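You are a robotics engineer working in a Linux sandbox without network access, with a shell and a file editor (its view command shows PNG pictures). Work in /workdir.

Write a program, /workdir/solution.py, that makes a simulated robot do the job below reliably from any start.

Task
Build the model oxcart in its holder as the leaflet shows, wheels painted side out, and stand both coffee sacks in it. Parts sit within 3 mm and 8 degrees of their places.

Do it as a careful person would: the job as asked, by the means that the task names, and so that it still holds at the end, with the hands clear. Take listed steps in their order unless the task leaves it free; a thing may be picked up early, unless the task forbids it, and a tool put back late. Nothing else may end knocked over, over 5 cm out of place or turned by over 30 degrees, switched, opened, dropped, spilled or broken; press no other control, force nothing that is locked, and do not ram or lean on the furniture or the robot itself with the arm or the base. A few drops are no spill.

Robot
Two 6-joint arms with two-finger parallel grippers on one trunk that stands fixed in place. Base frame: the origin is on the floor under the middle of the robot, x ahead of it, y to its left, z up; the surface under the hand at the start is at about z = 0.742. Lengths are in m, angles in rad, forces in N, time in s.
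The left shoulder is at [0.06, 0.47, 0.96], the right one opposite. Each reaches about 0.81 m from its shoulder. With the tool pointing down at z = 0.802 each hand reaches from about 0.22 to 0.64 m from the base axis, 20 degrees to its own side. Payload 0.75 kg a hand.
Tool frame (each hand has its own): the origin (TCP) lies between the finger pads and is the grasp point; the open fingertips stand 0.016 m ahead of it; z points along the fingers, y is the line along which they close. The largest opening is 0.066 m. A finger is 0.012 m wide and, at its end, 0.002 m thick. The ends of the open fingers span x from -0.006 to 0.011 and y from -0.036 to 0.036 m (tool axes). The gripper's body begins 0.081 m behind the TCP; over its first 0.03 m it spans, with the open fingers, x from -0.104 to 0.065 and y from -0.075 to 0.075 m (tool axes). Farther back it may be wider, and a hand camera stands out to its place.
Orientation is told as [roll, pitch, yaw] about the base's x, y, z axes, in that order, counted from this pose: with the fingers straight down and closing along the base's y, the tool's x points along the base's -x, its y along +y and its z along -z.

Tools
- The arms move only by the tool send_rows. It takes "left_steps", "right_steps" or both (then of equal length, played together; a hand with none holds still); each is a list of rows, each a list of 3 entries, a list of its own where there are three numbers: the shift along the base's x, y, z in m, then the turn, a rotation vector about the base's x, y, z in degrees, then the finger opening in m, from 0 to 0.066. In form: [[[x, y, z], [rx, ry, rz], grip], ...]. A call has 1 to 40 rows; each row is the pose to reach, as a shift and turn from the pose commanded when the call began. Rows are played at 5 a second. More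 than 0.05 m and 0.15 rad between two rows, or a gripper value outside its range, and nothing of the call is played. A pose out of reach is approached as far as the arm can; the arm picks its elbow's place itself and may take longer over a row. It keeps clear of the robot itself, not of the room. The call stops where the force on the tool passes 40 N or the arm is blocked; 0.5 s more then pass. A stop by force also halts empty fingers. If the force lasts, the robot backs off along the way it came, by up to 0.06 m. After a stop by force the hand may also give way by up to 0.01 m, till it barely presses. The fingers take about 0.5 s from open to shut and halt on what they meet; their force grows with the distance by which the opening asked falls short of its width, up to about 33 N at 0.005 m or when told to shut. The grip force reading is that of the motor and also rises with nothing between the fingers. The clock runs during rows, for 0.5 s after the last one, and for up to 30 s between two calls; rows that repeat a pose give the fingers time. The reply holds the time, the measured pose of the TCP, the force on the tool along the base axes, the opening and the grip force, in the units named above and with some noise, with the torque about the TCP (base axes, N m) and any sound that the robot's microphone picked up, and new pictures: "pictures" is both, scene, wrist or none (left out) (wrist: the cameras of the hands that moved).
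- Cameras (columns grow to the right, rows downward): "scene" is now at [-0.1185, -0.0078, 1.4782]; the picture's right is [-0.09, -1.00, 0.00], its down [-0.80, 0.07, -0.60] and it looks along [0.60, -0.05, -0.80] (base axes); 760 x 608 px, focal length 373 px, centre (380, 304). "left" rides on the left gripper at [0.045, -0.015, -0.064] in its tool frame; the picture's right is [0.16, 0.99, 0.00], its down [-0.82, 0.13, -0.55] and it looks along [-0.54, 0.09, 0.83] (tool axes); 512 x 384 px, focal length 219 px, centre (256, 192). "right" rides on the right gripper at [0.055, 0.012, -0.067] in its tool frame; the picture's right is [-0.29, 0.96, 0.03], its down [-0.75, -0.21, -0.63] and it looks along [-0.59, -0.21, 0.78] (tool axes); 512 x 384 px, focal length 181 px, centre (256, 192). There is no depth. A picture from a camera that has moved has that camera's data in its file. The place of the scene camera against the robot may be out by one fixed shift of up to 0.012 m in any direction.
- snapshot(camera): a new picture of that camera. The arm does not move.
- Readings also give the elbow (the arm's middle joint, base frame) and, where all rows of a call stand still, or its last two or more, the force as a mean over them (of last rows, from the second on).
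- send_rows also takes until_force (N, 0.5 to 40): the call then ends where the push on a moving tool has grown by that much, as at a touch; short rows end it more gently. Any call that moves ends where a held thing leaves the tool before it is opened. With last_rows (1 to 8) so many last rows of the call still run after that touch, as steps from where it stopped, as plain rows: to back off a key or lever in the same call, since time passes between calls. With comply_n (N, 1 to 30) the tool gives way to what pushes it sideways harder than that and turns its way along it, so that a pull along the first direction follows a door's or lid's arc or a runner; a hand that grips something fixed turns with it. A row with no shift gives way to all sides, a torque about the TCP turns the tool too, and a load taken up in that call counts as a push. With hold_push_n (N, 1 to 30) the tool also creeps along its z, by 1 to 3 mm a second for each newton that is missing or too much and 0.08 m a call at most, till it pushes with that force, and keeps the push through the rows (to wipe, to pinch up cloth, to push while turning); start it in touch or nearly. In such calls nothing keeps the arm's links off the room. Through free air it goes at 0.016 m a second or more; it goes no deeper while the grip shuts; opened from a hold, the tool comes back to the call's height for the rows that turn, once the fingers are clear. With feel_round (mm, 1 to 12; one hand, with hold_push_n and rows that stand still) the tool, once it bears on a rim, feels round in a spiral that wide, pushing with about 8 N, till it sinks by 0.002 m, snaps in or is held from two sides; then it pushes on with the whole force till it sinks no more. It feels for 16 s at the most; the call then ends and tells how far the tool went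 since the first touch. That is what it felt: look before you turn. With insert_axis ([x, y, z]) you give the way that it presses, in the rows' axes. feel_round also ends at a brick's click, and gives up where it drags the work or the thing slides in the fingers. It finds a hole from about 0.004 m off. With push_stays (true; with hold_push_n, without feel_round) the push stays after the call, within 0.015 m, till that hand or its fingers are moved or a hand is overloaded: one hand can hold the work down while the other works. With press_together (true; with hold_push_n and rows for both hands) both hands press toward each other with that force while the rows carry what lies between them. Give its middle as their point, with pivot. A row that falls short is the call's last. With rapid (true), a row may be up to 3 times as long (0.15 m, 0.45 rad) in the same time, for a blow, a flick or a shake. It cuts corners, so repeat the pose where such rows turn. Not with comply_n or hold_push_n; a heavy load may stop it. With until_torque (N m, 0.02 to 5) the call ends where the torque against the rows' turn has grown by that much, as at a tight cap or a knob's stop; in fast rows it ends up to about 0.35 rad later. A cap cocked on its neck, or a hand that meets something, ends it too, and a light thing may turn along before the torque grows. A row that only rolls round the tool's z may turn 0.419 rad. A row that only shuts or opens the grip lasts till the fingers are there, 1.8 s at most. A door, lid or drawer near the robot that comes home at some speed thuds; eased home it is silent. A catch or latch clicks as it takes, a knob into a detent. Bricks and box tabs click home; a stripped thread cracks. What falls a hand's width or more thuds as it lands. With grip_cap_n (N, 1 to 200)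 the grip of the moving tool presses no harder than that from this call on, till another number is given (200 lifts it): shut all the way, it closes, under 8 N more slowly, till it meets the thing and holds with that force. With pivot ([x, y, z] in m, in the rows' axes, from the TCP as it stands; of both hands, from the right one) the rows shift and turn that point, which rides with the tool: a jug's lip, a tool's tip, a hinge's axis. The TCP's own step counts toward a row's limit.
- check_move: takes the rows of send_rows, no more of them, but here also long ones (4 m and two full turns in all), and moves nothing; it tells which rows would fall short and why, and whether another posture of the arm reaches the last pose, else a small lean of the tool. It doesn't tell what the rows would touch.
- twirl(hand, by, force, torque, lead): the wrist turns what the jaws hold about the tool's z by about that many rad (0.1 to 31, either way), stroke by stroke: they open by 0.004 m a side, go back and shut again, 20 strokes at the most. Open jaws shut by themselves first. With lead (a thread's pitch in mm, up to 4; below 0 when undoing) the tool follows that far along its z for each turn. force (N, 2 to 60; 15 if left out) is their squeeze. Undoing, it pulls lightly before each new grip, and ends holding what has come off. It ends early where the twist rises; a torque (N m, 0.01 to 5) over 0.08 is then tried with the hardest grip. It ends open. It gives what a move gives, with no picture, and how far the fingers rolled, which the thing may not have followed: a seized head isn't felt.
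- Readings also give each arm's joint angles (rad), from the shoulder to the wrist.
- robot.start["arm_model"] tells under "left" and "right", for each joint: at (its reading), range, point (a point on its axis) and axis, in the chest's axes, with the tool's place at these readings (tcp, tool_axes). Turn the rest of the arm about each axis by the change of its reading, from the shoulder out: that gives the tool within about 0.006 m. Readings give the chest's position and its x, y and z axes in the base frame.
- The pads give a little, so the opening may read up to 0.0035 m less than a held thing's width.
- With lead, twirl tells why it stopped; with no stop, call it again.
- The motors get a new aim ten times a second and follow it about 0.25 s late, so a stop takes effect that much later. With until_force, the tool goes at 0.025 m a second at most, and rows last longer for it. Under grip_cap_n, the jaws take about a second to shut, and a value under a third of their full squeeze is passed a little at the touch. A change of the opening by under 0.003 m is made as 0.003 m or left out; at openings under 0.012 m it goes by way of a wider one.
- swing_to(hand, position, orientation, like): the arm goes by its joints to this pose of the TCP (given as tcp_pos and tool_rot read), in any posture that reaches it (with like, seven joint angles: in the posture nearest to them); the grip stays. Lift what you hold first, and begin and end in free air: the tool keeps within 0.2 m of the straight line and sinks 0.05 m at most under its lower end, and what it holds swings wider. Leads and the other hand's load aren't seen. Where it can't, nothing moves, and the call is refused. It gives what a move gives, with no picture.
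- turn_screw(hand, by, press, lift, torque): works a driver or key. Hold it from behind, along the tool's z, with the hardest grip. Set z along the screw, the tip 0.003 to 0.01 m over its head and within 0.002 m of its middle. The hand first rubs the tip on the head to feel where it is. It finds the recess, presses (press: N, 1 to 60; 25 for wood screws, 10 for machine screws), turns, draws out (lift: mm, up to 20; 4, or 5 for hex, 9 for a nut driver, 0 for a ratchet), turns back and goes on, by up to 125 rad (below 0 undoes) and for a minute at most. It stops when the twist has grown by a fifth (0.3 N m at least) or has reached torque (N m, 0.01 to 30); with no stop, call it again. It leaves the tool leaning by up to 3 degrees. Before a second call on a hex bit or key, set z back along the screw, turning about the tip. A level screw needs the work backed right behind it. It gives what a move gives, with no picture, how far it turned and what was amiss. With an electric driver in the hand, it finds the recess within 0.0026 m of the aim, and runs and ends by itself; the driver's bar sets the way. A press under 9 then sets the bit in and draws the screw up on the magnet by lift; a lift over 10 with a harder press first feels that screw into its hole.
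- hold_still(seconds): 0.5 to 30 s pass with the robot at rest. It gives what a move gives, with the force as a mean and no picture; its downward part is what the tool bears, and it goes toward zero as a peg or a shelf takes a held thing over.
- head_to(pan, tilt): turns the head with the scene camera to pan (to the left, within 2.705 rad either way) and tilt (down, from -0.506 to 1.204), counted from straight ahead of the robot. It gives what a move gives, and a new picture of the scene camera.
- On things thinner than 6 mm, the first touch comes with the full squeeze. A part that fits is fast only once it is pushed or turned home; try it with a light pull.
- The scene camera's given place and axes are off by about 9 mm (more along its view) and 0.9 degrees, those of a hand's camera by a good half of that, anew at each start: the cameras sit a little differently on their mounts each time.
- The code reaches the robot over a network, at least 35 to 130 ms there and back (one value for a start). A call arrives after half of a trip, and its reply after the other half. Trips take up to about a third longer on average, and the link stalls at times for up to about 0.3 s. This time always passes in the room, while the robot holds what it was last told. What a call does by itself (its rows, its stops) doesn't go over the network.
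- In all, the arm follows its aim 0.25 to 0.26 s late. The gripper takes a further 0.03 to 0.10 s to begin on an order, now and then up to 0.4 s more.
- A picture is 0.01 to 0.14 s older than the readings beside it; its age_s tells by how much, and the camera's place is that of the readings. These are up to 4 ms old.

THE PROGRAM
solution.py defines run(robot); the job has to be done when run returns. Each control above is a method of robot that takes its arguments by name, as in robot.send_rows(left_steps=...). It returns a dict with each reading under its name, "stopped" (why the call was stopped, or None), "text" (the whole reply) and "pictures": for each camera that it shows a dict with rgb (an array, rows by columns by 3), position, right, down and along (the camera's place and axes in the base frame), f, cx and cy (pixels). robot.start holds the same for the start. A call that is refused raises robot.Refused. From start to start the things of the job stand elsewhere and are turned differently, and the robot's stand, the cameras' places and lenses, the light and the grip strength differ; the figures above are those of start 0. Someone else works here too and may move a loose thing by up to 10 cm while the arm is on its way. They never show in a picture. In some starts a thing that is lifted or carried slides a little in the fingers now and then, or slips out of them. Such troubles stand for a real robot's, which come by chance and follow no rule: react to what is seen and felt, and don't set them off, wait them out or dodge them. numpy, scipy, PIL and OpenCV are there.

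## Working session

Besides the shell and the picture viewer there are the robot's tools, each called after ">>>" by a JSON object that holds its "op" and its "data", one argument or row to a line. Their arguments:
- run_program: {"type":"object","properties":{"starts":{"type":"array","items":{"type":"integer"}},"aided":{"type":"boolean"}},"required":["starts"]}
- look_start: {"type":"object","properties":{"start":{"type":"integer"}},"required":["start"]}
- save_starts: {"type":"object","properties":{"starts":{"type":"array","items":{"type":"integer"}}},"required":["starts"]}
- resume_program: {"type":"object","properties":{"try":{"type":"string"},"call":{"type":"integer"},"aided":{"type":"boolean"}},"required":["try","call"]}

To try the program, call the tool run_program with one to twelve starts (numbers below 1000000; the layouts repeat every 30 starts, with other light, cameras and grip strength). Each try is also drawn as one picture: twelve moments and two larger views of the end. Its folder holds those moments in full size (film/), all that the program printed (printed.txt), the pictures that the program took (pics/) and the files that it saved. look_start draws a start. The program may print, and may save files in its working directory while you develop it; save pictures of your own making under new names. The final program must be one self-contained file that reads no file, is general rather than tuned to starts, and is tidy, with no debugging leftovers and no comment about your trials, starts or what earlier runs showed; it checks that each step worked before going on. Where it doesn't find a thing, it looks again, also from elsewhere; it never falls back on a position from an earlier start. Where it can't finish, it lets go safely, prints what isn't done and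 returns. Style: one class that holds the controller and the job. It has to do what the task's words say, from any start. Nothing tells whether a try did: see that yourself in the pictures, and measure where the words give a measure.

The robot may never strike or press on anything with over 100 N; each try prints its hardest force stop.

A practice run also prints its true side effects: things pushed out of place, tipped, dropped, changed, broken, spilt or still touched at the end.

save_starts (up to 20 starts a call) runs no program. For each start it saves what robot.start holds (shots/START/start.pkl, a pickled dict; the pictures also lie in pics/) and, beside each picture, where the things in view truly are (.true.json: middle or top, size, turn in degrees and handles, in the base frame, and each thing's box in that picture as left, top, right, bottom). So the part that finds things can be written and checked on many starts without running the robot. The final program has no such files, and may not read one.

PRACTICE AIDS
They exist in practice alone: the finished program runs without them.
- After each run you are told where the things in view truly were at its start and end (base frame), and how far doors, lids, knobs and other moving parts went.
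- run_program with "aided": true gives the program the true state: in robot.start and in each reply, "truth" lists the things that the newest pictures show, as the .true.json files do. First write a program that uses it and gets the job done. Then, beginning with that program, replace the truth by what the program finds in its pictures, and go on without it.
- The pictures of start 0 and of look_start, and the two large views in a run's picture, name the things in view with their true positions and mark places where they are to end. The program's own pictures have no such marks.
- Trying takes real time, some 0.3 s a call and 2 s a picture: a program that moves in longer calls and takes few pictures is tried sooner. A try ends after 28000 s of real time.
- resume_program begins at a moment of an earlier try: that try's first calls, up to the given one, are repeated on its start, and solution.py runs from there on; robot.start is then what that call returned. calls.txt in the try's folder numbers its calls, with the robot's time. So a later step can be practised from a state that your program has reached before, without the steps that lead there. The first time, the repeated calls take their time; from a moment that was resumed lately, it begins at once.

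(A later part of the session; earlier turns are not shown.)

```bash
cd /workdir; mkdir -p dev; cat > dev/base0.py <<'E'
import numpy as np, pickle, os, time
from scipy.spatial.transform import Rotation as Rot
np.set_printoptions(precision=4,suppress=True,linewidth=200)
R0=np.diag([-1.,1,-1])
SG={'left':-1,'right':1}
LO=np.array([-3.05,-1.81,.25,-3.05,-1.83,-3.05]);HI=np.array([3.05,1.22,3.1,3.05,2.19,3.05])
def Rz(a): c,s=np.cos(a),np.sin(a);return np.array([[c,-s,0],[s,c,0],[0,0,1]])
def Ry(a): c,s=np.cos(a),np.sin(a);return np.array([[c,0,s],[0,1,0],[-s,0,c]])
def Rx(a): c,s=np.cos(a),np.sin(a);return np.array([[1,0,0],[0,c,-s],[0,s,c]])
def rot_of(rpy): return Rot.from_euler('xyz',rpy).as_matrix()@R0
def rv(R): return Rot.from_matrix(R).as_rotvec()
def sh(h): return np.array([.06,-SG[h]*.47,.96])
def fk(h,q):
    R=Rz(q[0])@Ry(q[1]);e=sh(h)+R@[.05955,0,.3];R=R@Ry(q[2]);w=e+R[:,2]*.3
    R=R@Rz(q[3])@Ry(q[4])@Rz(q[5]);return w+R[:,2]*.19974,R
def ik(h,p,R,near=None):
    w=np.array(p)-R[:,2]*.19974-sh(h);a=np.hypot(.05955,.3);off=np.arctan2(.05955,.3);d=np.linalg.norm(w)
    c=(d*d-a*a-.09)/(2*a*.3)
    if c>1: return None
    e=np.arccos(c);q0=np.arctan2(w[1],w[0])
    q1=np.arctan2(np.hypot(w[0],w[1]),w[2])-np.arctan2(.3*np.sin(e),a+.3*np.cos(e))-off;q2=e+off
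    M=(Rz(q0)@Ry(q1+q2)).T@R
    q=np.array([q0,q1,q2,np.arctan2(M[1,2],M[0,2]),np.arccos(np.clip(M[2,2],-1,1)),np.arctan2(M[2,1],-M[2,0])])
    return q if (q>LO).all() and (q<HI).all() else None
def tool(az,tilt,roll=0): return Rz(np.radians(az))@Ry(np.pi-np.radians(tilt))@Rz(np.radians(roll))
class A:
    def __init__(s,robot):
        s.r=robot; s.last=robot.start; s.n=0; s.log=[]
        s.q={h:ik(h,*s.read(h)) for h in SG}
        s.g={'left':.066,'right':.066}
        s.cam={}
        for h in SG:
            p=robot.start['pictures'][h]; t,R=s.read(h)
            s.cam[h]=(R.T@(p['position']-t),R.T@np.array([p['right'],p['down'],p['along']]).T)
        s.keep()
    def read(s,h): return np.array(s.last[h+'_tcp_pos']),rot_of(s.last[h+'_tool_rot'])
    def keep(s):
        s.log.append(({k:v for k,v in s.last.items() if k not in('pictures',)},dict(s.q)))
        if s.last.get('pictures'):
            pickle.dump(dict(s.last,qcmd=dict(s.q)),open(f'r{s.n:03d}.pkl','wb')); s.n+=1
    def path(s,h,qs,g=None,**k):
        g=s.g[h] if g is None else g;s.g[h]=g
        while len(qs):
            part,qs=qs[:40],qs[40:]
            p0,Ra=fk(h,s.q[h]);rows=[]
            for q in part:
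                p,R=fk(h,q);rows.append([(p-p0).tolist(),np.degrees(rv(R@Ra.T)).tolist(),g])
            s.last=s.r.send_rows(**{h+'_steps':rows},**(k if not len(qs) else {}));s.q[h]=part[-1];s.keep()
            if s.last['stopped']: print('STOP',s.last['text'])
    def goq(s,h,q,hold=1,**k):
        q0=s.q[h];n=1
        while True:
            qs=[q0+(q-q0)*i/n for i in range(n+1)];P=[fk(h,x) for x in qs]
            if all(np.linalg.norm(a[0]-b[0])<.035 and np.linalg.norm(rv(a[1]@b[1].T))<.13 for a,b in zip(P,P[1:])) and np.abs(q-q0).max()/n<.15: break
            n+=1
        s.path(h,qs[1:]+[q]*hold,**k)
    def go(s,h,p,R,**k):
        q=ik(h,p,R)
        if q is None: print('no ik',h,p);return False
        s.goq(h,q,**k);return True
    def line(s,h,p,step=.02,**k):
        p0,R=fk(h,s.q[h]);n=int(np.linalg.norm(p-p0)/step)+1
        qs=[ik(h,p0+(p-p0)*i/n,R) for i in range(1,n+1)]
        s.path(h,qs+qs[-1:],**k)
    def grip(s,h,g,**k): s.path(h,[s.q[h]]*3,g=g,**k)
    def snap(s,c): s.last={**s.last,**s.r.snapshot(camera=c)};s.keep()
    def err(s,h):
        p,R=s.read(h);return ik(h,p,R)-s.q[h],p-fk(h,s.q[h])[0]
    def done(s): pickle.dump(s.log,open('log.pkl','wb'))
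E
cat dev/base0.py - > solution.py <<'E'
def run(robot):
    a=A(robot);h='left';t=time.time()
    a.go('right',[.35,-.4,1.0],tool(0,0))
    a.go(h,[.5,.06,.95],tool(-42,50));q0=a.q[h].copy()
    def pr(m): e=a.err(h);print(m,a.last['clock'],(a.q[h]-q0)*1000,(e[0]+a.q[h]-q0).round(4)*1000,e[1].round(4)*1000,a.last[h+'_contact_force'])
    pr('arr')
    for i in range(3): a.path(h,[q0]*3);pr('hold')
    for k in list(range(1,9))+list(range(7,-12,-1))+list(range(-10,8)):
        a.path(h,[q0+.002*k*np.array([1,1,-1,2,2,2])]);pr('step')
    for i in range(3):
        a.goq(h,q0+np.random.randn(6)*.05);a.goq(h,q0);pr('back')
        a.path(h,[q0+np.array([1,1,-1,2,2,2])*.02*(-1)**(j//2)*(1-(j//2)/10) for j in range(22)]);pr('dither')
    print(time.time()-t)
    t=time.time();print(robot.snapshot(camera='left')['text'],time.time()-t)
    print(robot.check_move(left_steps=[[[.3,0,0],[0,0,0],.05]])['text'])
    print(robot.check_move(left_steps=[[[.01,0,0],[0,0,0],.05]]))
    for g in(.05,.03,.01,.005,0,.02): a.grip(h,g,pictures='wrist');print(g,a.last[h+'_finger_gap'],a.last[h+'_gripper_force'])
    a.done()
E
```

```text
(no output)
```

>>> {"op": "run_program", "data": {
  "starts": [0,12]
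}}

```text
start 0: the program crashed; ended at 47 s after 53 calls; force stops 0; side effects: none; picture: runs/005_start0/film.png
truly, at the start (base frame, m): painted wheel middle [0.421, 0.247, 0.755], turned -83.0 degrees; axle collar middle [0.341, -0.005, 0.747], turned 93.0 degrees; painted wheel middle [0.375, -0.153, 0.755], turned 58.0 degrees; axle collar middle [0.517, -0.428, 0.747], turned -105.0 degrees; grooved post middle [0.61, 0.362, 0.797], turned 108.0 degrees; grooved post middle [0.626, 0.312, 0.797], turned 110.0 degrees; grooved post middle [0.642, 0.263, 0.797], turned -164.0 degrees; grooved post middle [0.658, 0.214, 0.797], turned 14.0 degrees; linchpin middle [0.37, 0.351, 0.749], turned -84.0 degrees; linchpin middle [0.31, 0.362, 0.749], turned 145.0 degrees; linchpin middle [0.37, 0.03, 0.748], turned -76.0 degrees; side board middle [0.538, -0.175, 0.78], turned 175.0 degrees; side board middle [0.531, -0.257, 0.78], turned 175.0 degrees; end board middle [0.534, -0.216, 0.78], turned 175.0 degrees; end board middle [0.528, -0.299, 0.78], turned 175.0 degrees; ox yoke middle [0.366, 0.09, 0.754], turned -174.0 degrees
truly, at the end (base frame, m): painted wheel middle [0.421, 0.247, 0.755], turned -83.0 degrees; axle collar middle [0.341, -0.005, 0.747], turned 93.0 degrees; painted wheel middle [0.375, -0.153, 0.755], turned 58.0 degrees; axle collar middle [0.517, -0.428, 0.747], turned -105.0 degrees; grooved post middle [0.61, 0.362, 0.797], turned 108.0 degrees; grooved post middle [0.626, 0.312, 0.797], turned 110.0 degrees; grooved post middle [0.642, 0.263, 0.797], turned -164.0 degrees; grooved post middle [0.658, 0.214, 0.797], turned 14.0 degrees; linchpin middle [0.37, 0.351, 0.749], turned -84.0 degrees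; linchpin middle [0.31, 0.362, 0.749], turned 145.0 degrees; linchpin middle [0.37, 0.03, 0.748], turned -76.0 degrees; side board middle [0.538, -0.175, 0.78], turned 175.0 degrees; side board middle [0.531, -0.257, 0.78], turned 175.0 degrees; end board middle [0.534, -0.216, 0.78], turned 175.0 degrees; end board middle [0.528, -0.299, 0.78], turned 175.0 degrees; ox yoke middle [0.366, 0.09, 0.754], turned -174.0 degrees
[-10. -10.  10. -20. -20. -20.] [ -8.2  -0.7  27.7 -75.1 -25.9  32.6] [ -3.9   1.7 -12.2] [0.6, -0.5, -1.4]
step 36.3 [ -8.  -8.   8. -16. -16. -16.] [ -7.3  -0.7  25.6 -78.9 -23.3  44.6] [ -4.5   0.8 -10.7] [-1.7, 1.9, -1.0]
step 37.0 [ -6.  -6.   6. -12. -12. -12.] [ -4.1  -0.5  22.4 -80.  -14.8  56.6] [-4.3  1.3 -9.9] [-1.4, 2.1, -1.5]
step 37.8 [-4. -4.  4. -8. -8. -8.] [ -2.6  -0.4  16.4 -67.1 -10.6  50.9] [-3.5  0.6 -7.1] [-2.2, 3.4, -1.2]
step 38.6 [-2. -2.  2. -4. -4. -4.] [  1.5  -0.9  16.7 -72.7 -10.1  69.4] [-3.1  1.3 -6.1] [-1.0, 1.4, -0.2]
step 39.4 [0. 0. 0. 0. 0. 0.] [  1.9  -0.3  16.  -66.1  -3.8  68.3] [-4.2  1.  -6.1] [-3.1, 2.1, -0.7]
step 40.1 [ 2.  2. -2.  4.  4.  4.] [  7.3   0.1  14.6 -81.1  -2.8  87.7] [-3.3  1.6 -4.9] [-3.4, 2.2, -0.2]
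step 40.9 [ 4.  4. -4.  8.  8.  8.] [  8.2  -0.2  12.5 -76.2  -0.4  93.9] [-3.6  0.9 -3.3] [-3.7, 3.6, 0.2]
step 41.7 [ 6.  6. -6. 12. 12. 12.] [  7.5   1.3   9.1 -50.3   8.3  79. ] [-4.2  0.7 -3.1] [-4.1, 3.7, 0.5]
step 42.6 [ 8.  8. -8. 16. 16. 16.] [ 10.6   3.4   8.2 -37.   10.2  67.6] [-3.4  1.5 -3.3] [-3.7, 4.0, -0.9]
step 43.4 [ 10.  10. -10.  20.  20.  20.] [ 13.3   4.6   7.8 -47.8  11.   88.4] [-3.7  1.1 -3.1] [-2.6, 2.6, -0.2]
step 44.2 [ 12.  12. -12.  24.  24.  24.] [ 14.   10.5   0.6 -38.2  18.9  87.9] [-3.5  0.2 -3.8] [-4.1, 3.9, -0.1]
step 45.0 [ 14.  14. -14.  28.  28.  28.] [ 15.6  11.6  -0.4 -43.5  20.5  98.9] [-4.  -0.4 -3.4] [-3.7, 1.8, 0.4]
back 47.1 [0. 0. 0. 0. 0. 0.] [  1.8   0.   11.  -56.6  -3.2  57.1] [-3.   0.5 -4.3] [-5.0, 3.2, -0.2]
Traceback (most recent call last):
  File "solution.py", line 81, in run
    a.path(h,[q0+np.array([1,1,-1,2,2,2])*.02*(-1)**(j//2)*(1-(j//2)/10) for j in range(22)]);pr('dither')
    ~~~~~~^^^^^^^^^^^^^^^^^^^^^^^^^^^^^^^^^^^^^^^^^^^^^^^^^^^^^^^^^^^^^^^^^^^^^^^^^^^^^^^^^^^
  File "solution.py", line 48, in path
    s.last=s.r.send_rows(**{h+'_steps':rows},**(k if not len(qs) else {}));s.q[h]=part[-1];s.keep()
           ~~~~~~~~~~~~~^^^^^^^^^^^^^^^^^^^^^^^^^^^^^^^^^^^^^^^^^^^^^^^^^^
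Refused: row 3 steps farther than a row can; nothing moved

start 12: the program crashed; ended at 46 s after 53 calls; force stops 0; side effects: none; picture: runs/005_start12/film.png
truly, at the start (base frame, m): painted wheel middle [0.357, 0.267, 0.759], turned 72.0 degrees; axle collar middle [0.336, 0.388, 0.752], turned -166.0 degrees; painted wheel middle [0.329, -0.131, 0.759], turned -130.0 degrees; axle collar middle [0.287, 0.172, 0.752], turned -135.0 degrees; grooved post middle [0.539, 0.527, 0.799], turned 88.0 degrees; grooved post middle [0.538, 0.478, 0.799], turned -2.0 degrees; grooved post middle [0.536, 0.429, 0.799], turned 88.0 degrees; grooved post middle [0.534, 0.381, 0.799], turned 88.0 degrees; linchpin middle [0.616, 0.158, 0.754], turned 111.0 degrees; linchpin middle [0.522, 0.262, 0.754], turned -62.0 degrees; linchpin middle [0.686, 0.146, 0.754], turned -61.0 degrees; side board middle [0.521, -0.089, 0.783], turned 4.0 degrees; side board middle [0.526, -0.166, 0.783], turned 4.0 degrees; end board middle [0.524, -0.127, 0.783], turned -176.0 degrees; end board middle [0.529, -0.205, 0.783], turned -176.0 degrees; ox yoke middle [0.293, 0.517, 0.759], turned 69.0 degrees
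truly, at the end (base frame, m): painted wheel middle [0.357, 0.267, 0.759], turned 72.0 degrees; axle collar middle [0.336, 0.388, 0.752], turned -166.0 degrees; painted wheel middle [0.329, -0.131, 0.759], turned -130.0 degrees; axle collar middle [0.287, 0.172, 0.752], turned -135.0 degrees; grooved post middle [0.539, 0.527, 0.799], turned 88.0 degrees; grooved post middle [0.538, 0.478, 0.799], turned -2.0 degrees; grooved post middle [0.536, 0.429, 0.799], turned 88.0 degrees; grooved post middle [0.534, 0.381, 0.799], turned 88.0 degrees; linchpin middle [0.616, 0.158, 0.754], turned 111.0 degrees; linchpin middle [0.522, 0.262, 0.754], turned -62.0 degrees; linchpin middle [0.686, 0.146, 0.754], turned -61.0 degrees; side board middle [0.521, -0.089, 0.783], turned 4.0 degrees; side board middle [0.526, -0.166, 0.783], turned 4.0 degrees; end board middle [0.524, -0.127, 0.783], turned -176.0 degrees; end board middle [0.529, -0.205, 0.783], turned -176.0 degrees; ox yoke middle [0.293, 0.517, 0.759], turned 69.0 degrees
 -10.  10. -20. -20. -20.] [ -9.9  -0.9  26.  -71.9 -28.8  31.9] [ -3.9   0.5 -10.9] [0.1, 0.8, -1.3]
step 35.6 [ -8.  -8.   8. -16. -16. -16.] [ -6.6  -0.4  27.4 -77.  -24.4  43.2] [ -4.4   1.4 -11.5] [-1.5, 1.4, -1.1]
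step 36.4 [ -6.  -6.   6. -12. -12. -12.] [ -4.6  -0.8  27.4 -66.3 -21.4  42.3] [ -4.4   1.9 -10.8] [-2.4, 2.9, -0.9]
step 37.4 [-4. -4.  4. -8. -8. -8.] [ -2.6  -0.8  26.7 -55.3 -20.2  43.9] [-4.2  2.  -9.7] [-2.9, 2.7, -1.5]
step 38.2 [-2. -2.  2. -4. -4. -4.] [  0.8  -0.1  22.2 -68.4 -10.4  60.7] [-4.3  2.1 -8.8] [-4.1, 2.7, -1.4]
step 38.9 [0. 0. 0. 0. 0. 0.] [  3.7  -0.9  21.4 -74.9  -5.6  73.4] [-4.6  2.3 -7.7] [-3.5, 2.8, -0.5]
step 39.7 [ 2.  2. -2.  4.  4.  4.] [  4.1  -1.1  21.9 -58.9  -5.9  69.3] [-5.   2.  -6.8] [-3.6, 3.1, 0.3]
step 40.4 [ 4.  4. -4.  8.  8.  8.] [  8.6  -0.8  20.7 -71.2  -3.   88.1] [-4.6  2.5 -6. ] [-4.3, 3.5, 0.1]
step 41.2 [ 6.  6. -6. 12. 12. 12.] [  9.1  -0.3  17.5 -58.7   2.6  83. ] [-4.9  2.1 -4.8] [-4.8, 4.4, -0.3]
step 41.9 [ 8.  8. -8. 16. 16. 16.] [ 11.5   2.3  12.5 -58.8  10.8  92. ] [-4.7  1.9 -4.6] [-4.2, 4.8, -0.5]
step 42.7 [ 10.  10. -10.  20.  20.  20.] [ 13.1   4.8   8.8 -47.1  14.8  87.9] [-4.3  1.6 -4.2] [-4.1, 3.5, 0.2]
step 43.4 [ 12.  12. -12.  24.  24.  24.] [ 15.3   6.9   6.5 -45.5  18.7  93.3] [-4.3  1.5 -4.1] [-5.4, 4.5, -0.8]
step 44.1 [ 14.  14. -14.  28.  28.  28.] [ 17.7   9.2   3.8 -36.6  24.6  94.6] [-4.1  1.9 -4.3] [-5.3, 5.6, -0.8]
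back 46.1 [0. 0. 0. 0. 0. 0.] [  2.7   8.3  23.7 -32.3  -9.8  35.2] [ -3.8   3.5 -13.5] [-2.3, 2.8, -1.6]
Traceback (most recent call last):
  File "solution.py", line 81, in run
    a.path(h,[q0+np.array([1,1,-1,2,2,2])*.02*(-1)**(j//2)*(1-(j//2)/10) for j in range(22)]);pr('dither')
    ~~~~~~^^^^^^^^^^^^^^^^^^^^^^^^^^^^^^^^^^^^^^^^^^^^^^^^^^^^^^^^^^^^^^^^^^^^^^^^^^^^^^^^^^^
  File "solution.py", line 48, in path
    s.last=s.r.send_rows(**{h+'_steps':rows},**(k if not len(qs) else {}));s.q[h]=part[-1];s.keep()
           ~~~~~~~~~~~~~^^^^^^^^^^^^^^^^^^^^^^^^^^^^^^^^^^^^^^^^^^^^^^^^^^
Refused: row 3 steps farther than a row can; nothing moved
```

```bash
cd /workdir; cat $(ls -d runs/*start0 | tail -1)/printed.txt;  cat $(ls -d runs/*start12 | tail -1)/printed.txt | head -56
```

```text
arr 6.0 [0. 0. 0. 0. 0. 0.] [ 10.2  -6.7   7.1 -61.7  -2.4  65. ] [1.  3.3 1.3] [0.6, 0.3, 1.9]
hold 7.1 [0. 0. 0. 0. 0. 0.] [ 10.1  -6.5   6.7 -61.2  -2.3  64.4] [1.  3.2 1.3] [0.4, -0.9, 1.7]
hold 8.3 [0. 0. 0. 0. 0. 0.] [ 10.1  -6.5   6.7 -61.2  -2.3  64.4] [1.  3.2 1.3] [-0.1, -0.5, 2.2]
hold 9.5 [0. 0. 0. 0. 0. 0.] [ 10.1  -6.5   6.7 -61.2  -2.3  64.4] [1.  3.2 1.3] [0.7, 0.3, 2.1]
step 10.2 [ 2.  2. -2.  4.  4.  4.] [  9.5  -3.7   8.5 -66.5   0.2  78.2] [-1.   2.2 -0.5] [-2.9, 1.4, 1.1]
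step 11.0 [ 4.  4. -4.  8.  8.  8.] [  9.5  -3.8   8.5 -39.6  -0.7  56.7] [-1.   2.   0.6] [-2.4, 2.0, 1.3]
step 11.8 [ 6.  6. -6. 12. 12. 12.] [  9.9  -1.4   8.2 -46.2  -0.9  67.9] [-2.   0.9  0.3] [-0.6, 0.6, 0.4]
step 12.7 [ 8.  8. -8. 16. 16. 16.] [ 10.9   3.4   7.4 -51.5  10.9  83.1] [-3.7  1.  -3.1] [-4.8, 2.4, 0.0]
step 13.4 [ 10.  10. -10.  20.  20.  20.] [ 14.4   3.9   5.9 -56.2  13.6  96.6] [-3.4  1.2 -2.3] [-3.9, 2.2, 0.6]
step 14.2 [ 12.  12. -12.  24.  24.  24.] [ 15.3   6.2   4.9 -45.6  18.8  98.6] [-4.   1.2 -3. ] [-3.9, 4.3, 0.2]
step 15.0 [ 14.  14. -14.  28.  28.  28.] [ 15.7   8.4   3.5 -40.1  20.   93. ] [-4.5  0.4 -3. ] [-2.4, 2.3, 0.5]
step 15.8 [ 16.  16. -16.  32.  32.  32.] [ 18.4  12.3  -2.1 -39.3  27.9 105.2] [-4.1  0.3 -3.2] [-3.8, 4.2, -0.6]
step 16.5 [ 14.  14. -14.  28.  28.  28.] [ 18.4  12.1  -1.2 -27.8  26.5  89.3] [-2.7  1.9 -4.2] [-1.7, 1.5, 0.0]
step 17.3 [ 12.  12. -12.  24.  24.  24.] [ 18.2  13.1  -3.2 -53.5  24.8 108.4] [-2.2  1.4 -4.7] [-0.8, 0.7, 0.8]
step 18.1 [ 10.  10. -10.  20.  20.  20.] [ 18.   12.7  -1.7 -44.1  20.3  87. ] [-0.8  2.6 -5.4] [0.8, -1.2, 1.1]
step 18.8 [ 8.  8. -8. 16. 16. 16.] [ 17.3  12.9  -2.5 -46.9  22.1  86. ] [-0.2  3.4 -6.3] [-1.1, -0.1, -0.5]
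step 19.6 [ 6.  6. -6. 12. 12. 12.] [ 14.7  13.2  -1.9 -36.5  10.5  65.2] [ 1.   2.8 -5.9] [1.2, -0.6, 0.5]
step 20.4 [ 4.  4. -4.  8.  8.  8.] [ 12.2  12.8   0.9 -40.4   8.3  59.3] [ 0.5  2.8 -7.5] [2.5, -2.5, 0.7]
step 21.1 [ 2.  2. -2.  4.  4.  4.] [ 10.8  12.2   3.4 -49.7   6.5  58.2] [ 0.3  3.2 -8.8] [3.5, -2.7, 1.1]
step 21.9 [0. 0. 0. 0. 0. 0.] [  8.1  12.4   4.3 -47.1   2.3  47.3] [ 0.5  3.  -9.7] [4.3, -2.9, 0.8]
step 22.7 [-2. -2.  2. -4. -4. -4.] [  6.1  12.4   5.2 -62.1  -1.7  65.2] [  0.4   2.5 -10.5] [2.8, -3.1, -0.4]
step 23.4 [-4. -4.  4. -8. -8. -8.] [  4.8  12.3   7.6 -79.   -3.5  64.3] [ -0.    2.6 -12.1] [3.1, -2.0, 0.2]
step 24.2 [ -6.  -6.   6. -12. -12. -12.] [  0.3  12.1  10.9 -56.1 -13.6  36.1] [  0.2   2.2 -12.8] [4.4, -3.9, -1.1]
step 25.1 [ -8.  -8.   8. -16. -16. -16.] [ -2.   12.6  10.2 -72.5 -11.6  49.1] [ -0.4   1.7 -14. ] [4.3, -3.4, -2.0]
step 26.1 [-10. -10.  10. -20. -20. -20.] [ -1.4  10.4  19.5 -91.9 -25.4  57.7] [ -0.2   2.8 -15.5] [3.9, -2.3, -2.2]
step 26.8 [-12. -12.  12. -24. -24. -24.] [ -3.   10.2  19.3 -94.  -28.6  51.2] [  0.4   2.8 -15.8] [4.6, -4.1, -1.8]
step 27.6 [-14. -14.  14. -28. -28. -28.] [  -3.7    9.6   19.  -106.7  -26.5   53.9] [  0.6   3.2 -16.5] [2.6, -2.4, -2.6]
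step 28.4 [-16. -16.  16. -32. -32. -32.] [ -8.6   4.2  23.  -88.4 -32.6  27.7] [ -0.    2.8 -15. ] [4.9, -3.5, -1.0]
step 29.1 [-18. -18.  18. -36. -36. -36.] [-10.2   4.   23.7 -98.1 -33.3  27.1] [ -0.    2.9 -16.1] [3.5, -3.3, -2.1]
step 29.9 [-20. -20.  20. -40. -40. -40.] [-13.   -0.5  25.8 -99.1 -36.9  19.2] [ -0.2   2.7 -14.6] [5.1, -4.8, -1.7]
step 30.7 [-22. -22.  22. -44. -44. -44.] [-15.7  -1.3  28.2 -91.5 -46.3   5.2] [  0.3   2.4 -14.7] [4.9, -4.2, -1.5]
step 31.4 [-20. -20.  20. -40. -40. -40.] [ -15.9   -1.    28.9 -114.2  -41.4   36.9] [ -2.    1.2 -14.9] [1.8, -1.2, -2.6]
step 32.2 [-18. -18.  18. -36. -36. -36.] [-16.3  -1.1  29.2 -96.4 -42.7  25.8] [ -2.6   0.5 -13.9] [3.1, -2.5, -2.3]
step 33.0 [-16. -16.  16. -32. -32. -32.] [ -12.7   -0.3   27.9 -122.7  -35.5   60.1] [ -3.3   0.6 -13.9] [0.1, -0.3, -2.2]
step 33.8 [-14. -14.  14. -28. -28. -28.] [ -12.5   -0.3   27.8 -110.   -34.8   52.9] [ -3.9   0.1 -13. ] [0.8, 0.3, -1.4]
step 34.6 [-12. -12.  12. -24. -24. -24.] [  -7.6   -0.5   27.2 -101.1  -29.8   46.3] [ -3.    1.8 -12.5] [1.9, -0.5, -1.8]
step 35.5 [-10. -10.  10. -20. -20. -20.] [ -8.2  -0.7  27.7 -75.1 -25.9  32.6] [ -3.9   1.7 -12.2] [0.6, -0.5, -1.4]
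step 36.3 [ -8.  -8.   8. -16. -16. -16.] [ -7.3  -0.7  25.6 -78.9 -23.3  44.6] [ -4.5   0.8 -10.7] [-1.7, 1.9, -1.0]
step 37.0 [ -6.  -6.   6. -12. -12. -12.] [ -4.1  -0.5  22.4 -80.  -14.8  56.6] [-4.3  1.3 -9.9] [-1.4, 2.1, -1.5]
step 37.8 [-4. -4.  4. -8. -8. -8.] [ -2.6  -0.4  16.4 -67.1 -10.6  50.9] [-3.5  0.6 -7.1] [-2.2, 3.4, -1.2]
step 38.6 [-2. -2.  2. -4. -4. -4.] [  1.5  -0.9  16.7 -72.7 -10.1  69.4] [-3.1  1.3 -6.1] [-1.0, 1.4, -0.2]
step 39.4 [0. 0. 0. 0. 0. 0.] [  1.9  -0.3  16.  -66.1  -3.8  68.3] [-4.2  1.  -6.1] [-3.1, 2.1, -0.7]
step 40.1 [ 2.  2. -2.  4.  4.  4.] [  7.3   0.1  14.6 -81.1  -2.8  87.7] [-3.3  1.6 -4.9] [-3.4, 2.2, -0.2]
step 40.9 [ 4.  4. -4.  8.  8.  8.] [  8.2  -0.2  12.5 -76.2  -0.4  93.9] [-3.6  0.9 -3.3] [-3.7, 3.6, 0.2]
step 41.7 [ 6.  6. -6. 12. 12. 12.] [  7.5   1.3   9.1 -50.3   8.3  79. ] [-4.2  0.7 -3.1] [-4.1, 3.7, 0.5]
step 42.6 [ 8.  8. -8. 16. 16. 16.] [ 10.6   3.4   8.2 -37.   10.2  67.6] [-3.4  1.5 -3.3] [-3.7, 4.0, -0.9]
step 43.4 [ 10.  10. -10.  20.  20.  20.] [ 13.3   4.6   7.8 -47.8  11.   88.4] [-3.7  1.1 -3.1] [-2.6, 2.6, -0.2]
step 44.2 [ 12.  12. -12.  24.  24.  24.] [ 14.   10.5   0.6 -38.2  18.9  87.9] [-3.5  0.2 -3.8] [-4.1, 3.9, -0.1]
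step 45.0 [ 14.  14. -14.  28.  28.  28.] [ 15.6  11.6  -0.4 -43.5  20.5  98.9] [-4.  -0.4 -3.4] [-3.7, 1.8, 0.4]
back 47.1 [0. 0. 0. 0. 0. 0.] [  1.8   0.   11.  -56.6  -3.2  57.1] [-3.   0.5 -4.3] [-5.0, 3.2, -0.2]
Traceback (most recent call last):
  File "solution.py", line 81, in run
    a.path(h,[q0+np.array([1,1,-1,2,2,2])*.02*(-1)**(j//2)*(1-(j//2)/10) for j in range(22)]);pr('dither')
    ~~~~~~^^^^^^^^^^^^^^^^^^^^^^^^^^^^^^^^^^^^^^^^^^^^^^^^^^^^^^^^^^^^^^^^^^^^^^^^^^^^^^^^^^^
  File "solution.py", line 48, in path
    s.last=s.r.send_rows(**{h+'_steps':rows},**(k if not len(qs) else {}));s.q[h]=part[-1];s.keep()
           ~~~~~~~~~~~~~^^^^^^^^^^^^^^^^^^^^^^^^^^^^^^^^^^^^^^^^^^^^^^^^^^
Refused: row 3 steps farther than a row can; nothing moved
arr 6.2 [0. 0. 0. 0. 0. 0.] [  5.5  -7.7   7.4 -39.5   1.4  43. ] [-0.6  2.4  1.2] [0.9, 0.1, 2.0]
hold 7.3 [0. 0. 0. 0. 0. 0.] [  4.6  -7.7   7.4 -28.7   1.5  32. ] [-0.6  2.4  1.2] [1.0, 0.1, 2.3]
hold 8.4 [0. 0. 0. 0. 0. 0.] [  4.6  -7.7   7.4 -28.7   1.5  32. ] [-0.6  2.4  1.2] [1.0, -0.9, 3.0]
hold 9.6 [0. 0. 0. 0. 0. 0.] [  4.6  -7.7   7.4 -28.7   1.5  32. ] [-0.6  2.4  1.2] [0.7, -0.8, 2.4]
step 10.3 [ 2.  2. -2.  4.  4.  4.] [  4.5  -4.8   7.8 -57.2  -2.   69.9] [-2.4  0.   0.8] [-0.2, -1.7, 2.5]
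step 11.1 [ 4.  4. -4.  8.  8.  8.] [  6.9  -2.7   7.7 -61.4   0.8  80.6] [-2.8  0.1  0. ] [-1.3, 1.5, 1.4]
step 11.8 [ 6.  6. -6. 12. 12. 12.] [  8.2  -0.2   6.2 -55.3   3.9  76.9] [-3.1 -0.1 -0.3] [-0.5, 0.3, 1.7]
step 12.6 [ 8.  8. -8. 16. 16. 16.] [  9.7   1.    7.8 -39.6   8.9  74. ] [-3.6  0.8 -1.5] [-0.5, 0.5, 1.8]
step 13.3 [ 10.  10. -10.  20.  20.  20.] [ 13.5   2.7   8.  -47.6  10.7  89. ] [-3.6  1.2 -2. ] [-3.4, 2.6, 1.2]
step 14.1 [ 12.  12. -12.  24.  24.  24.] [ 15.1   4.8   7.9 -41.4  11.3  91.4] [-3.8  1.1 -2.3] [-1.4, 2.8, 0.5]
step 14.9 [ 14.  14. -14.  28.  28.  28.] [ 21.1   8.    7.4 -58.5  17.3 117.1] [-3.5  2.5 -4. ] [-4.4, 4.3, -0.2]
step 15.7 [ 16.  16. -16.  32.  32.  32.] [ 20.3  11.1   7.3 -41.2  17.9 104.7] [-4.3  1.8 -4.9] [-5.1, 4.0, -0.1]
step 16.4 [ 14.  14. -14.  28.  28.  28.] [ 20.3  11.1   7.3 -41.2  17.9 104.7] [-3.3  2.9 -5.9] [-2.7, 2.7, -0.3]
step 17.2 [ 12.  12. -12.  24.  24.  24.] [ 20.2  11.2   7.1 -33.   18.6  84. ] [-2.1  4.3 -6.9] [-1.4, 4.0, -1.4]
step 18.1 [ 10.  10. -10.  20.  20.  20.] [ 15.1  11.6   6.  -25.   19.8  68.9] [-2.7  3.4 -7.8] [-1.1, 1.6, -0.3]
step 18.9 [ 8.  8. -8. 16. 16. 16.] [ 15.4  11.5   6.2 -33.1   8.9  71.1] [-0.9  3.4 -7.1] [0.2, -0.2, 0.6]
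step 19.6 [ 6.  6. -6. 12. 12. 12.] [ 12.2  11.6   5.8 -48.2   9.4  77.6] [-1.8  2.5 -8. ] [-0.2, 1.0, -0.6]
step 20.4 [ 4.  4. -4.  8.  8.  8.] [  9.8  11.1   6.6 -43.6   0.1  66.7] [-0.9  1.9 -7.7] [2.6, -2.1, -0.2]
step 21.1 [ 2.  2. -2.  4.  4.  4.] [ 10.7  11.    7.1 -78.4  -3.1  93.1] [-0.5  1.9 -8.2] [2.7, -2.3, 1.3]
step 22.0 [0. 0. 0. 0. 0. 0.] [  8.   10.8   9.9 -69.7  -5.9  72.4] [-0.6  2.4 -9.9] [3.6, -3.2, -0.5]
step 22.8 [-2. -2.  2. -4. -4. -4.] [  3.8  11.6   9.  -53.5  -5.7  50.7] [ -0.6   2.1 -11. ] [2.0, -1.7, -1.2]
step 23.5 [-4. -4.  4. -8. -8. -8.] [  2.7  11.5  12.1 -63.4 -14.1  50.7] [ -0.2   2.1 -11.9] [4.1, -4.5, -0.7]
step 24.3 [ -6.  -6.   6. -12. -12. -12.] [  1.   11.5  11.9 -66.6 -16.1  46.8] [  0.2   2.1 -12.5] [4.2, -4.8, -0.6]
step 25.0 [ -8.  -8.   8. -16. -16. -16.] [ -0.5  10.8  14.8 -74.6 -22.6  48. ] [  0.3   2.1 -13.2] [4.3, -4.3, -1.6]
step 25.8 [-10. -10.  10. -20. -20. -20.] [ -5.   11.3  15.6 -70.2 -23.3  34.3] [ -0.5   1.4 -14.7] [6.9, -3.4, -1.1]
step 26.5 [-12. -12.  12. -24. -24. -24.] [ -4.6  10.8  15.8 -87.9 -22.4  47.2] [  0.    2.2 -15.6] [4.6, -4.9, -1.4]
step 27.2 [-14. -14.  14. -28. -28. -28.] [  -5.1   10.2   17.2 -107.2  -27.2   55.6] [  0.4   2.2 -16. ] [5.1, -4.8, -1.6]
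step 28.0 [-16. -16.  16. -32. -32. -32.] [  -8.3    4.6   26.  -107.3  -40.    50. ] [ -0.3   2.3 -15.4] [5.3, -5.3, -2.2]
step 28.8 [-18. -18.  18. -36. -36. -36.] [  -9.1    5.    24.6 -116.7  -37.5   54. ] [  0.1   2.6 -16.4] [3.0, -4.7, -1.9]
step 29.5 [-20. -20.  20. -40. -40. -40.] [ -11.9    2.3   26.9 -105.1  -42.9   24.8] [  0.4   2.7 -15.8] [5.5, -4.9, -1.2]
step 30.2 [-22. -22.  22. -44. -44. -44.] [-18.4  -1.1  26.8 -84.  -42.6   0.4] [ -0.7   1.5 -14.8] [5.7, -4.5, -2.0]
step 31.0 [-20. -20.  20. -40. -40. -40.] [-18.5  -1.1  26.7 -86.4 -42.5   4. ] [ -1.8   0.4 -13.8] [4.7, -4.7, -0.6]
step 31.8 [-18. -18.  18. -36. -36. -36.] [-18.4  -1.1  26.6 -83.2 -41.8   6. ] [ -2.7  -0.4 -13. ] [4.4, -4.1, -1.7]
step 32.5 [-16. -16.  16. -32. -32. -32.] [-16.2  -1.1  27.3 -84.4 -43.2  18.2] [ -2.8  -0.5 -12. ] [3.6, -4.1, -0.8]
step 33.4 [-14. -14.  14. -28. -28. -28.] [-12.9  -0.7  26.9 -88.6 -31.6  29.7] [ -3.6   0.7 -12.9] [2.1, -1.9, -1.9]
step 34.1 [-12. -12.  12. -24. -24. -24.] [-10.4  -1.1  27.7 -87.6 -33.2  36.2] [ -3.5   0.8 -11.8] [1.8, -1.1, 0.0]
step 34.9 [-10. -10.  10. -20. -20. -20.] [ -9.9  -0.9  26.  -71.9 -28.8  31.9] [ -3.9   0.5 -10.9] [0.1, 0.8, -1.3]
step 35.6 [ -8.  -8.   8. -16. -16. -16.] [ -6.6  -0.4  27.4 -77.  -24.4  43.2] [ -4.4   1.4 -11.5] [-1.5, 1.4, -1.1]
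step 36.4 [ -6.  -6.   6. -12. -12. -12.] [ -4.6  -0.8  27.4 -66.3 -21.4  42.3] [ -4.4   1.9 -10.8] [-2.4, 2.9, -0.9]
step 37.4 [-4. -4.  4. -8. -8. -8.] [ -2.6  -0.8  26.7 -55.3 -20.2  43.9] [-4.2  2.  -9.7] [-2.9, 2.7, -1.5]
step 38.2 [-2. -2.  2. -4. -4. -4.] [  0.8  -0.1  22.2 -68.4 -10.4  60.7] [-4.3  2.1 -8.8] [-4.1, 2.7, -1.4]
step 38.9 [0. 0. 0. 0. 0. 0.] [  3.7  -0.9  21.4 -74.9  -5.6  73.4] [-4.6  2.3 -7.7] [-3.5, 2.8, -0.5]
step 39.7 [ 2.  2. -2.  4.  4.  4.] [  4.1  -1.1  21.9 -58.9  -5.9  69.3] [-5.   2.  -6.8] [-3.6, 3.1, 0.3]
step 40.4 [ 4.  4. -4.  8.  8.  8.] [  8.6  -0.8  20.7 -71.2  -3.   88.1] [-4.6  2.5 -6. ] [-4.3, 3.5, 0.1]
step 41.2 [ 6.  6. -6. 12. 12. 12.] [  9.1  -0.3  17.5 -58.7   2.6  83. ] [-4.9  2.1 -4.8] [-4.8, 4.4, -0.3]
step 41.9 [ 8.  8. -8. 16. 16. 16.] [ 11.5   2.3  12.5 -58.8  10.8  92. ] [-4.7  1.9 -4.6] [-4.2, 4.8, -0.5]
step 42.7 [ 10.  10. -10.  20.  20.  20.] [ 13.1   4.8   8.8 -47.1  14.8  87.9] [-4.3  1.6 -4.2] [-4.1, 3.5, 0.2]
step 43.4 [ 12.  12. -12.  24.  24.  24.] [ 15.3   6.9   6.5 -45.5  18.7  93.3] [-4.3  1.5 -4.1] [-5.4, 4.5, -0.8]
step 44.1 [ 14.  14. -14.  28.  28.  28.] [ 17.7   9.2   3.8 -36.6  24.6  94.6] [-4.1  1.9 -4.3] [-5.3, 5.6, -0.8]
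back 46.1 [0. 0. 0. 0. 0. 0.] [  2.7   8.3  23.7 -32.3  -9.8  35.2] [ -3.8   3.5 -13.5] [-2.3, 2.8, -1.6]
Traceback (most recent call last):
  File "solution.py", line 81, in run
```

```bash
cd /workdir; cat dev/base0.py - > solution.py <<'E'
def run(robot):
    a=A(robot);h='left';t=time.time();f=open('log.txt','w');marks=[]
    try:
        a.go('right',[.35,-.4,1.0],tool(0,0))
        a.go(h,[.52,.06,.92],tool(-42,30));q0=a.q[h].copy();p0,R=fk(h,q0)
        def pr(m): marks.append((m,len(a.log)-1))
        for ax in ([.67,.74,0],[.74,-.67,0],[0,0,1]):
            ax=np.array(ax)
            a.line(h,p0-ax*.02);a.line(h,p0)
            for k in range(1,16):
                a.path(h,[ik(h,p0+ax*.0003*k,R)]);pr('step')
        d=np.array([.012,.04,.025,.04,.04,.04])
        for i in range(6):
            a.goq(h,q0+np.random.randn(6)*.04);a.goq(h,q0-d,hold=1);a.path(h,[q0-d*k for k in(.7,.4,.2,.1,0,0)]);pr('oneway')
        for i in range(6):
            a.goq(h,q0+np.random.randn(6)*.04);a.goq(h,q0)
            a.path(h,[q0+d*.6*(-1)**(j//2)*(1-(j//2)/10) for j in range(22)]);pr('dither')
        for j in range(6):
            e=np.eye(6)[j]*d[j]*1.5
            for k in list(range(1,5))+list(range(3,-5,-1))+list(range(-3,1)):
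                a.path(h,[q0+e*k/4]*2);pr(f'j{j}')
        print(time.time()-t,len(a.log),file=f)
        t=time.time();print(robot.snapshot(camera='left')['text'],time.time()-t,file=f)
        print(robot.check_move(left_steps=[[[.3,0,0],[0,0,0],.05]])['text'],file=f)
        print(robot.check_move(left_steps=[[[.01,0,0],[0,0,0],.05]]),file=f)
        for g in(.05,.03,.01,.005,0,.02): a.grip(h,g,pictures='wrist');print(g,a.last[h+'_finger_gap'],a.last[h+'_gripper_force'],file=f)
    finally:
        a.done();pickle.dump(marks,open('marks.pkl','wb'))
E
```

```text
(no output)
```

>>> {"op": "run_program", "data": {
  "starts": [12],
  "aided": true
}}

```text
start 12: the program ran to its end; ended at 212 s after 194 calls; force stops 0; side effects: none; picture: runs/006_start12/film.png
truly, at the start (base frame, m): painted wheel middle [0.357, 0.267, 0.759], turned 72.0 degrees; axle collar middle [0.336, 0.388, 0.752], turned -166.0 degrees; painted wheel middle [0.329, -0.131, 0.759], turned -130.0 degrees; axle collar middle [0.287, 0.172, 0.752], turned -135.0 degrees; grooved post middle [0.539, 0.527, 0.799], turned 88.0 degrees; grooved post middle [0.538, 0.478, 0.799], turned -2.0 degrees; grooved post middle [0.536, 0.429, 0.799], turned 88.0 degrees; grooved post middle [0.534, 0.381, 0.799], turned 88.0 degrees; linchpin middle [0.616, 0.158, 0.754], turned 111.0 degrees; linchpin middle [0.522, 0.262, 0.754], turned -62.0 degrees; linchpin middle [0.686, 0.146, 0.754], turned -61.0 degrees; side board middle [0.521, -0.089, 0.783], turned 4.0 degrees; side board middle [0.526, -0.166, 0.783], turned 4.0 degrees; end board middle [0.524, -0.127, 0.783], turned -176.0 degrees; end board middle [0.529, -0.205, 0.783], turned -176.0 degrees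; ox yoke middle [0.293, 0.517, 0.759], turned 69.0 degrees
truly, at the end (base frame, m): painted wheel middle [0.357, 0.267, 0.759], turned 72.0 degrees; axle collar middle [0.336, 0.388, 0.752], turned -166.0 degrees; painted wheel middle [0.329, -0.131, 0.759], turned -130.0 degrees; axle collar middle [0.287, 0.172, 0.752], turned -135.0 degrees; grooved post middle [0.539, 0.527, 0.799], turned 88.0 degrees; grooved post middle [0.538, 0.478, 0.799], turned -2.0 degrees; grooved post middle [0.536, 0.429, 0.799], turned 88.0 degrees; grooved post middle [0.534, 0.381, 0.799], turned 88.0 degrees; linchpin middle [0.686, 0.146, 0.754], turned -61.0 degrees; side board middle [0.521, -0.089, 0.783], turned 4.0 degrees; side board middle [0.526, -0.166, 0.783], turned 4.0 degrees; end board middle [0.524, -0.127, 0.783], turned -176.0 degrees; end board middle [0.529, -0.205, 0.783], turned -176.0 degrees; ox yoke middle [0.293, 0.517, 0.759], turned 69.0 degrees; little coffee sack middle [0.399, -0.365, 0.782], turned -18.0 degrees; little coffee sack middle [0.44, -0.293, 0.782], turned 71.0 degrees
```

```bash
cd /workdir; D=$(ls -d runs/*start12 | tail -1); cat $D/log.txt | cut -c1-400; cat > tmp/an.py <<'E'
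import sys;sys.path.insert(0,'dev')
from base0 import *
D=sys.argv[1];L=pickle.load(open(D+'/log.pkl','rb'));M=pickle.load(open(D+'/marks.pkl','rb'))
h='left';q0=ik(h,[.52,.06,.92],tool(-42,30));p0,R=fk(h,q0);B=np.array([[.67,.74,0],[.74,-.67,0],[0,0,1]])
np.set_printoptions(precision=1);print(q0*1000)
J={}
for m,i in M:
    r,q=L[i];j=np.delete(r[h+'_joint angles'],2)*[-1,1,1,-1,1,-1]
    if m[0]=='j': k=int(m[1]);J.setdefault(k,[]).append(f'{(q[h]-q0)[k]*1000:.0f}:{(j-q0)[k]*1000:.0f}');continue
    print(m[:3],((j-q0)*1000).round().astype(int),B@(np.array(r[h+'_tcp_pos'])-p0)*1000,(B@rv(rot_of(r[h+'_tool_rot'])@R.T)*1000).round().astype(int))
for k in J: print(k,' '.join(J[k]))
E
python3 tmp/an.py $D
```

```text
111.77729153633118 186
taken 0.5396091938018799
left hand would fall short: row 1 (row 1: the arm is stretched; short by 0.203 m and 0.0 rad; no clear posture reaches the last pose from here)
{'stopped': None, 'text': 'every row is in reach', 'every row is in reach': '', 'truth': [{'name': 'painted wheel', 'centre': [0.357, 0.267, 0.759], 'size': [0.107, 0.107, 0.023], 'yaw': 72.0, 'tilt': 0, 'foot_top_z': [0.748, 0.771]}, {'name': 'axle collar', 'centre': [0.336, 0.388, 0.752], 'size': [0.021, 0.02, 0.009], 'yaw': -166.0, 'tilt': 0, 'foot_top_z': [0.748, 0.757]}, {'name': 'painted whe
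0.05 0.05 0.0
0.03 0.03 0.0
0.01 0.0101 0.0
0.005 0.0057 0.1
0 0.0 25.2
0.02 0.0199 0.1
[-727.   633.1 1185.7   -4.2  799.2    8.1]
ste [  4  -5  20 -12  -1  13] [ 1.6 -4.3 -4.6] [13 -4  0]
ste [  6  -5  20 -12  -1  15] [ 1.5 -4.3 -4.6] [13 -4 -4]
ste [  6  -5  20 -12  -1  15] [ 1.5 -4.3 -4.6] [13 -4 -4]
ste [  6  -5  20 -12  -1  15] [ 1.5 -4.3 -4.6] [13 -4 -4]
ste [  6  -5  20 -12  -1  15] [ 1.5 -4.3 -4.6] [13 -4 -4]
ste [  4  -5  20 -13  -1  16] [ 1.3 -4.2 -4.6] [13 -4 -4]
ste [  4  -5  20 -13  -1  16] [ 1.3 -4.2 -4.6] [13 -4 -4]
ste [  4  -5  20 -13  -1  16] [ 1.3 -4.2 -4.6] [13 -4 -4]
ste [  6  -5  20 -15  -1  20] [ 1.3 -4.2 -4.6] [12 -4 -8]
ste [  6  -5  20 -15  -1  20] [ 1.3 -4.2 -4.6] [12 -4 -8]
ste [  6  -5  20 -15  -1  20] [ 1.3 -4.2 -4.6] [12 -4 -8]
ste [  6  -5  20 -15  -1  20] [ 1.3 -4.2 -4.6] [12 -4 -8]
ste [  6  -5  20 -15  -1  22] [ 1.8 -4.2 -4.6] [12 -4 -8]
ste [  6  -5  20 -15  -1  22] [ 1.9 -4.1 -4.6] [12 -4 -8]
ste [ 10  -5  20 -17  -1  25] [ 3.4 -4.4 -4.4] [12 -4 -6]
ste [  4  -8  27 -17 -10  20] [ 0.2 -4.7 -5.1] [ 9 -8 -7]
ste [  4  -5  20 -17  -7  18] [ 0.2 -3.9 -5. ] [ 9 -8 -6]
ste [  4  -5  20 -17  -7  18] [ 0.1 -3.9 -4.9] [ 9 -8 -6]
ste [  4  -5  20 -17  -7  18] [ 0.1 -3.9 -4.9] [ 9 -8 -6]
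ste [  4   1  13 -17  -3  18] [ 0.1 -2.7 -5.1] [ 9 -8 -6]
ste [  4   1  13 -17  -3  18] [ 0.2 -2.6 -5. ] [ 9 -8 -6]
ste [  4   2  11 -17  -3  18] [ 0.2 -2.2 -5. ] [ 9 -8 -6]
ste [  4   2  11 -17  -3  18] [ 0.2 -2.2 -5. ] [ 9 -8 -6]
ste [  4   4   8 -17  -1  18] [ 0.  -1.8 -4.9] [ 9 -8 -6]
ste [  4   4   8 -17  -1  18] [ 0.1 -1.7 -4.9] [ 9 -8 -6]
ste [  4   6   4 -17   0  18] [-0.  -1.2 -4.9] [ 9 -8 -6]
ste [  4   6   4 -17   0  18] [-0.  -1.2 -4.9] [ 9 -8 -6]
ste [  4   8   1 -17   2  18] [ 0.2 -0.8 -4.9] [ 9 -8 -6]
ste [  4   8   1 -17   2  18] [ 0.2 -0.8 -4.9] [ 9 -8 -6]
ste [  4   9  -3 -17   4  18] [ 0.2 -0.3 -5. ] [ 9 -8 -6]
ste [  4  15  27 -17 -10  18] [  0.   -6.1 -18.8] [32 -8 -6]
ste [  4  15  27 -17 -10  18] [  0.   -6.1 -18.8] [32 -8 -6]
ste [  4  15  27 -17 -10  18] [  0.   -6.1 -18.8] [32 -8 -6]
ste [  4  15  27 -17 -10  18] [  0.   -6.1 -18.8] [32 -8 -6]
ste [  4  15  25 -17  -7  18] [  0.1  -5.8 -17.9] [32 -8 -6]
ste [  4  15  25 -17  -5  18] [  0.2  -5.9 -18. ] [33 -8 -6]
ste [  4  15  25 -17  -5  18] [  0.2  -5.9 -18. ] [33 -8 -6]
ste [  4  15  25 -17  -5  18] [  0.2  -5.9 -18. ] [33 -8 -6]
ste [  4  15  25 -17  -5  18] [  0.2  -5.9 -18. ] [33 -8 -6]
ste [  4  15  22 -17  -1  18] [  0.1  -5.8 -17. ] [33 -8 -6]
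ste [  4  15  22 -17  -1  18] [  0.1  -5.8 -17. ] [33 -8 -6]
ste [  4  15  18 -17   0  18] [  0.1  -5.5 -16.2] [33 -8 -6]
ste [  4  15  18 -17   0  18] [  0.1  -5.5 -16.2] [33 -8 -6]
ste [  4  15  18 -17   0  18] [  0.1  -5.5 -16.1] [33 -9 -7]
ste [  4  15  18 -17   2  18] [  0.1  -5.8 -16.3] [35 -9 -7]
one [  3  -8  15 -19 -12  18] [-1.1 -1.3 -0.1] [-5 -9 -7]
one [  3  -6  11 -20  -7  18] [-0.9 -1.2  0.7] [ -3 -10  -6]
one [  1  -6  10 -24  -8  18] [-2.3 -0.7  1.6] [ -6 -14  -8]
one [  3  -6  15 -22  -7  20] [-1.8 -2.  -0.8] [  0 -12  -9]
one [  3  -6  11 -22  -8  15] [-2.  -1.   0.4] [ -3 -14  -4]
one [  1  -8  13 -17  -8  11] [-1.7 -1.6  0.3] [ -1 -10  -3]
dit [  4  11  15 -19  -7  16] [ -0.2  -3.3 -12.5] [ 20 -11  -4]
dit [  3   9  18 -17 -10  18] [ -0.3  -3.3 -11.6] [18 -9 -7]
dit [  3   9  13 -15  -5  13] [ -0.9  -2.9 -10.6] [18 -8 -4]
dit [  3   8  20 -15 -10  15] [  0.   -3.7 -12.1] [18 -8 -4]
dit [  4   6  20 -19  -5  15] [ -0.2  -4.1 -10.5] [ 19 -12  -4]
dit [  4   6  18 -19 -10  18] [-0.3 -3.1 -9.3] [ 14 -10  -5]
0 4:4 9:10 13:15 18:22 13:20 9:13 4:10 0:4 -4:-1 -9:-3 -13:-8 -18:-10 -13:-10 -9:-8 -4:-4 0:1
1 15:6 30:21 45:37 60:53 45:53 30:53 15:37 0:25 -15:9 -30:-5 -45:-20 -60:-31 -45:-31 -30:-33 -15:-19 0:-10
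2 9:25 19:29 28:34 38:46 28:46 19:41 9:34 0:20 -9:17 -19:10 -28:-1 -38:-18 -28:-18 -19:-8 -9:6 0:6
3 15:-8 30:7 45:21 60:44 45:28 30:14 15:1 0:-15 -15:-27 -30:-45 -45:-64 -60:-68 -45:-61 -30:-48 -15:-34 0:-15
4 15:9 30:27 45:42 60:47 45:46 30:30 15:9 0:-1 -15:-15 -30:-36 -45:-43 -60:-61 -45:-57 -30:-42 -15:-26 0:-10
5 15:22 30:39 45:58 60:76 45:64 30:48 15:29 0:13 -15:4 -30:-18 -45:-24 -60:-43 -45:-36 -30:-17 -15:-10 0:8
```

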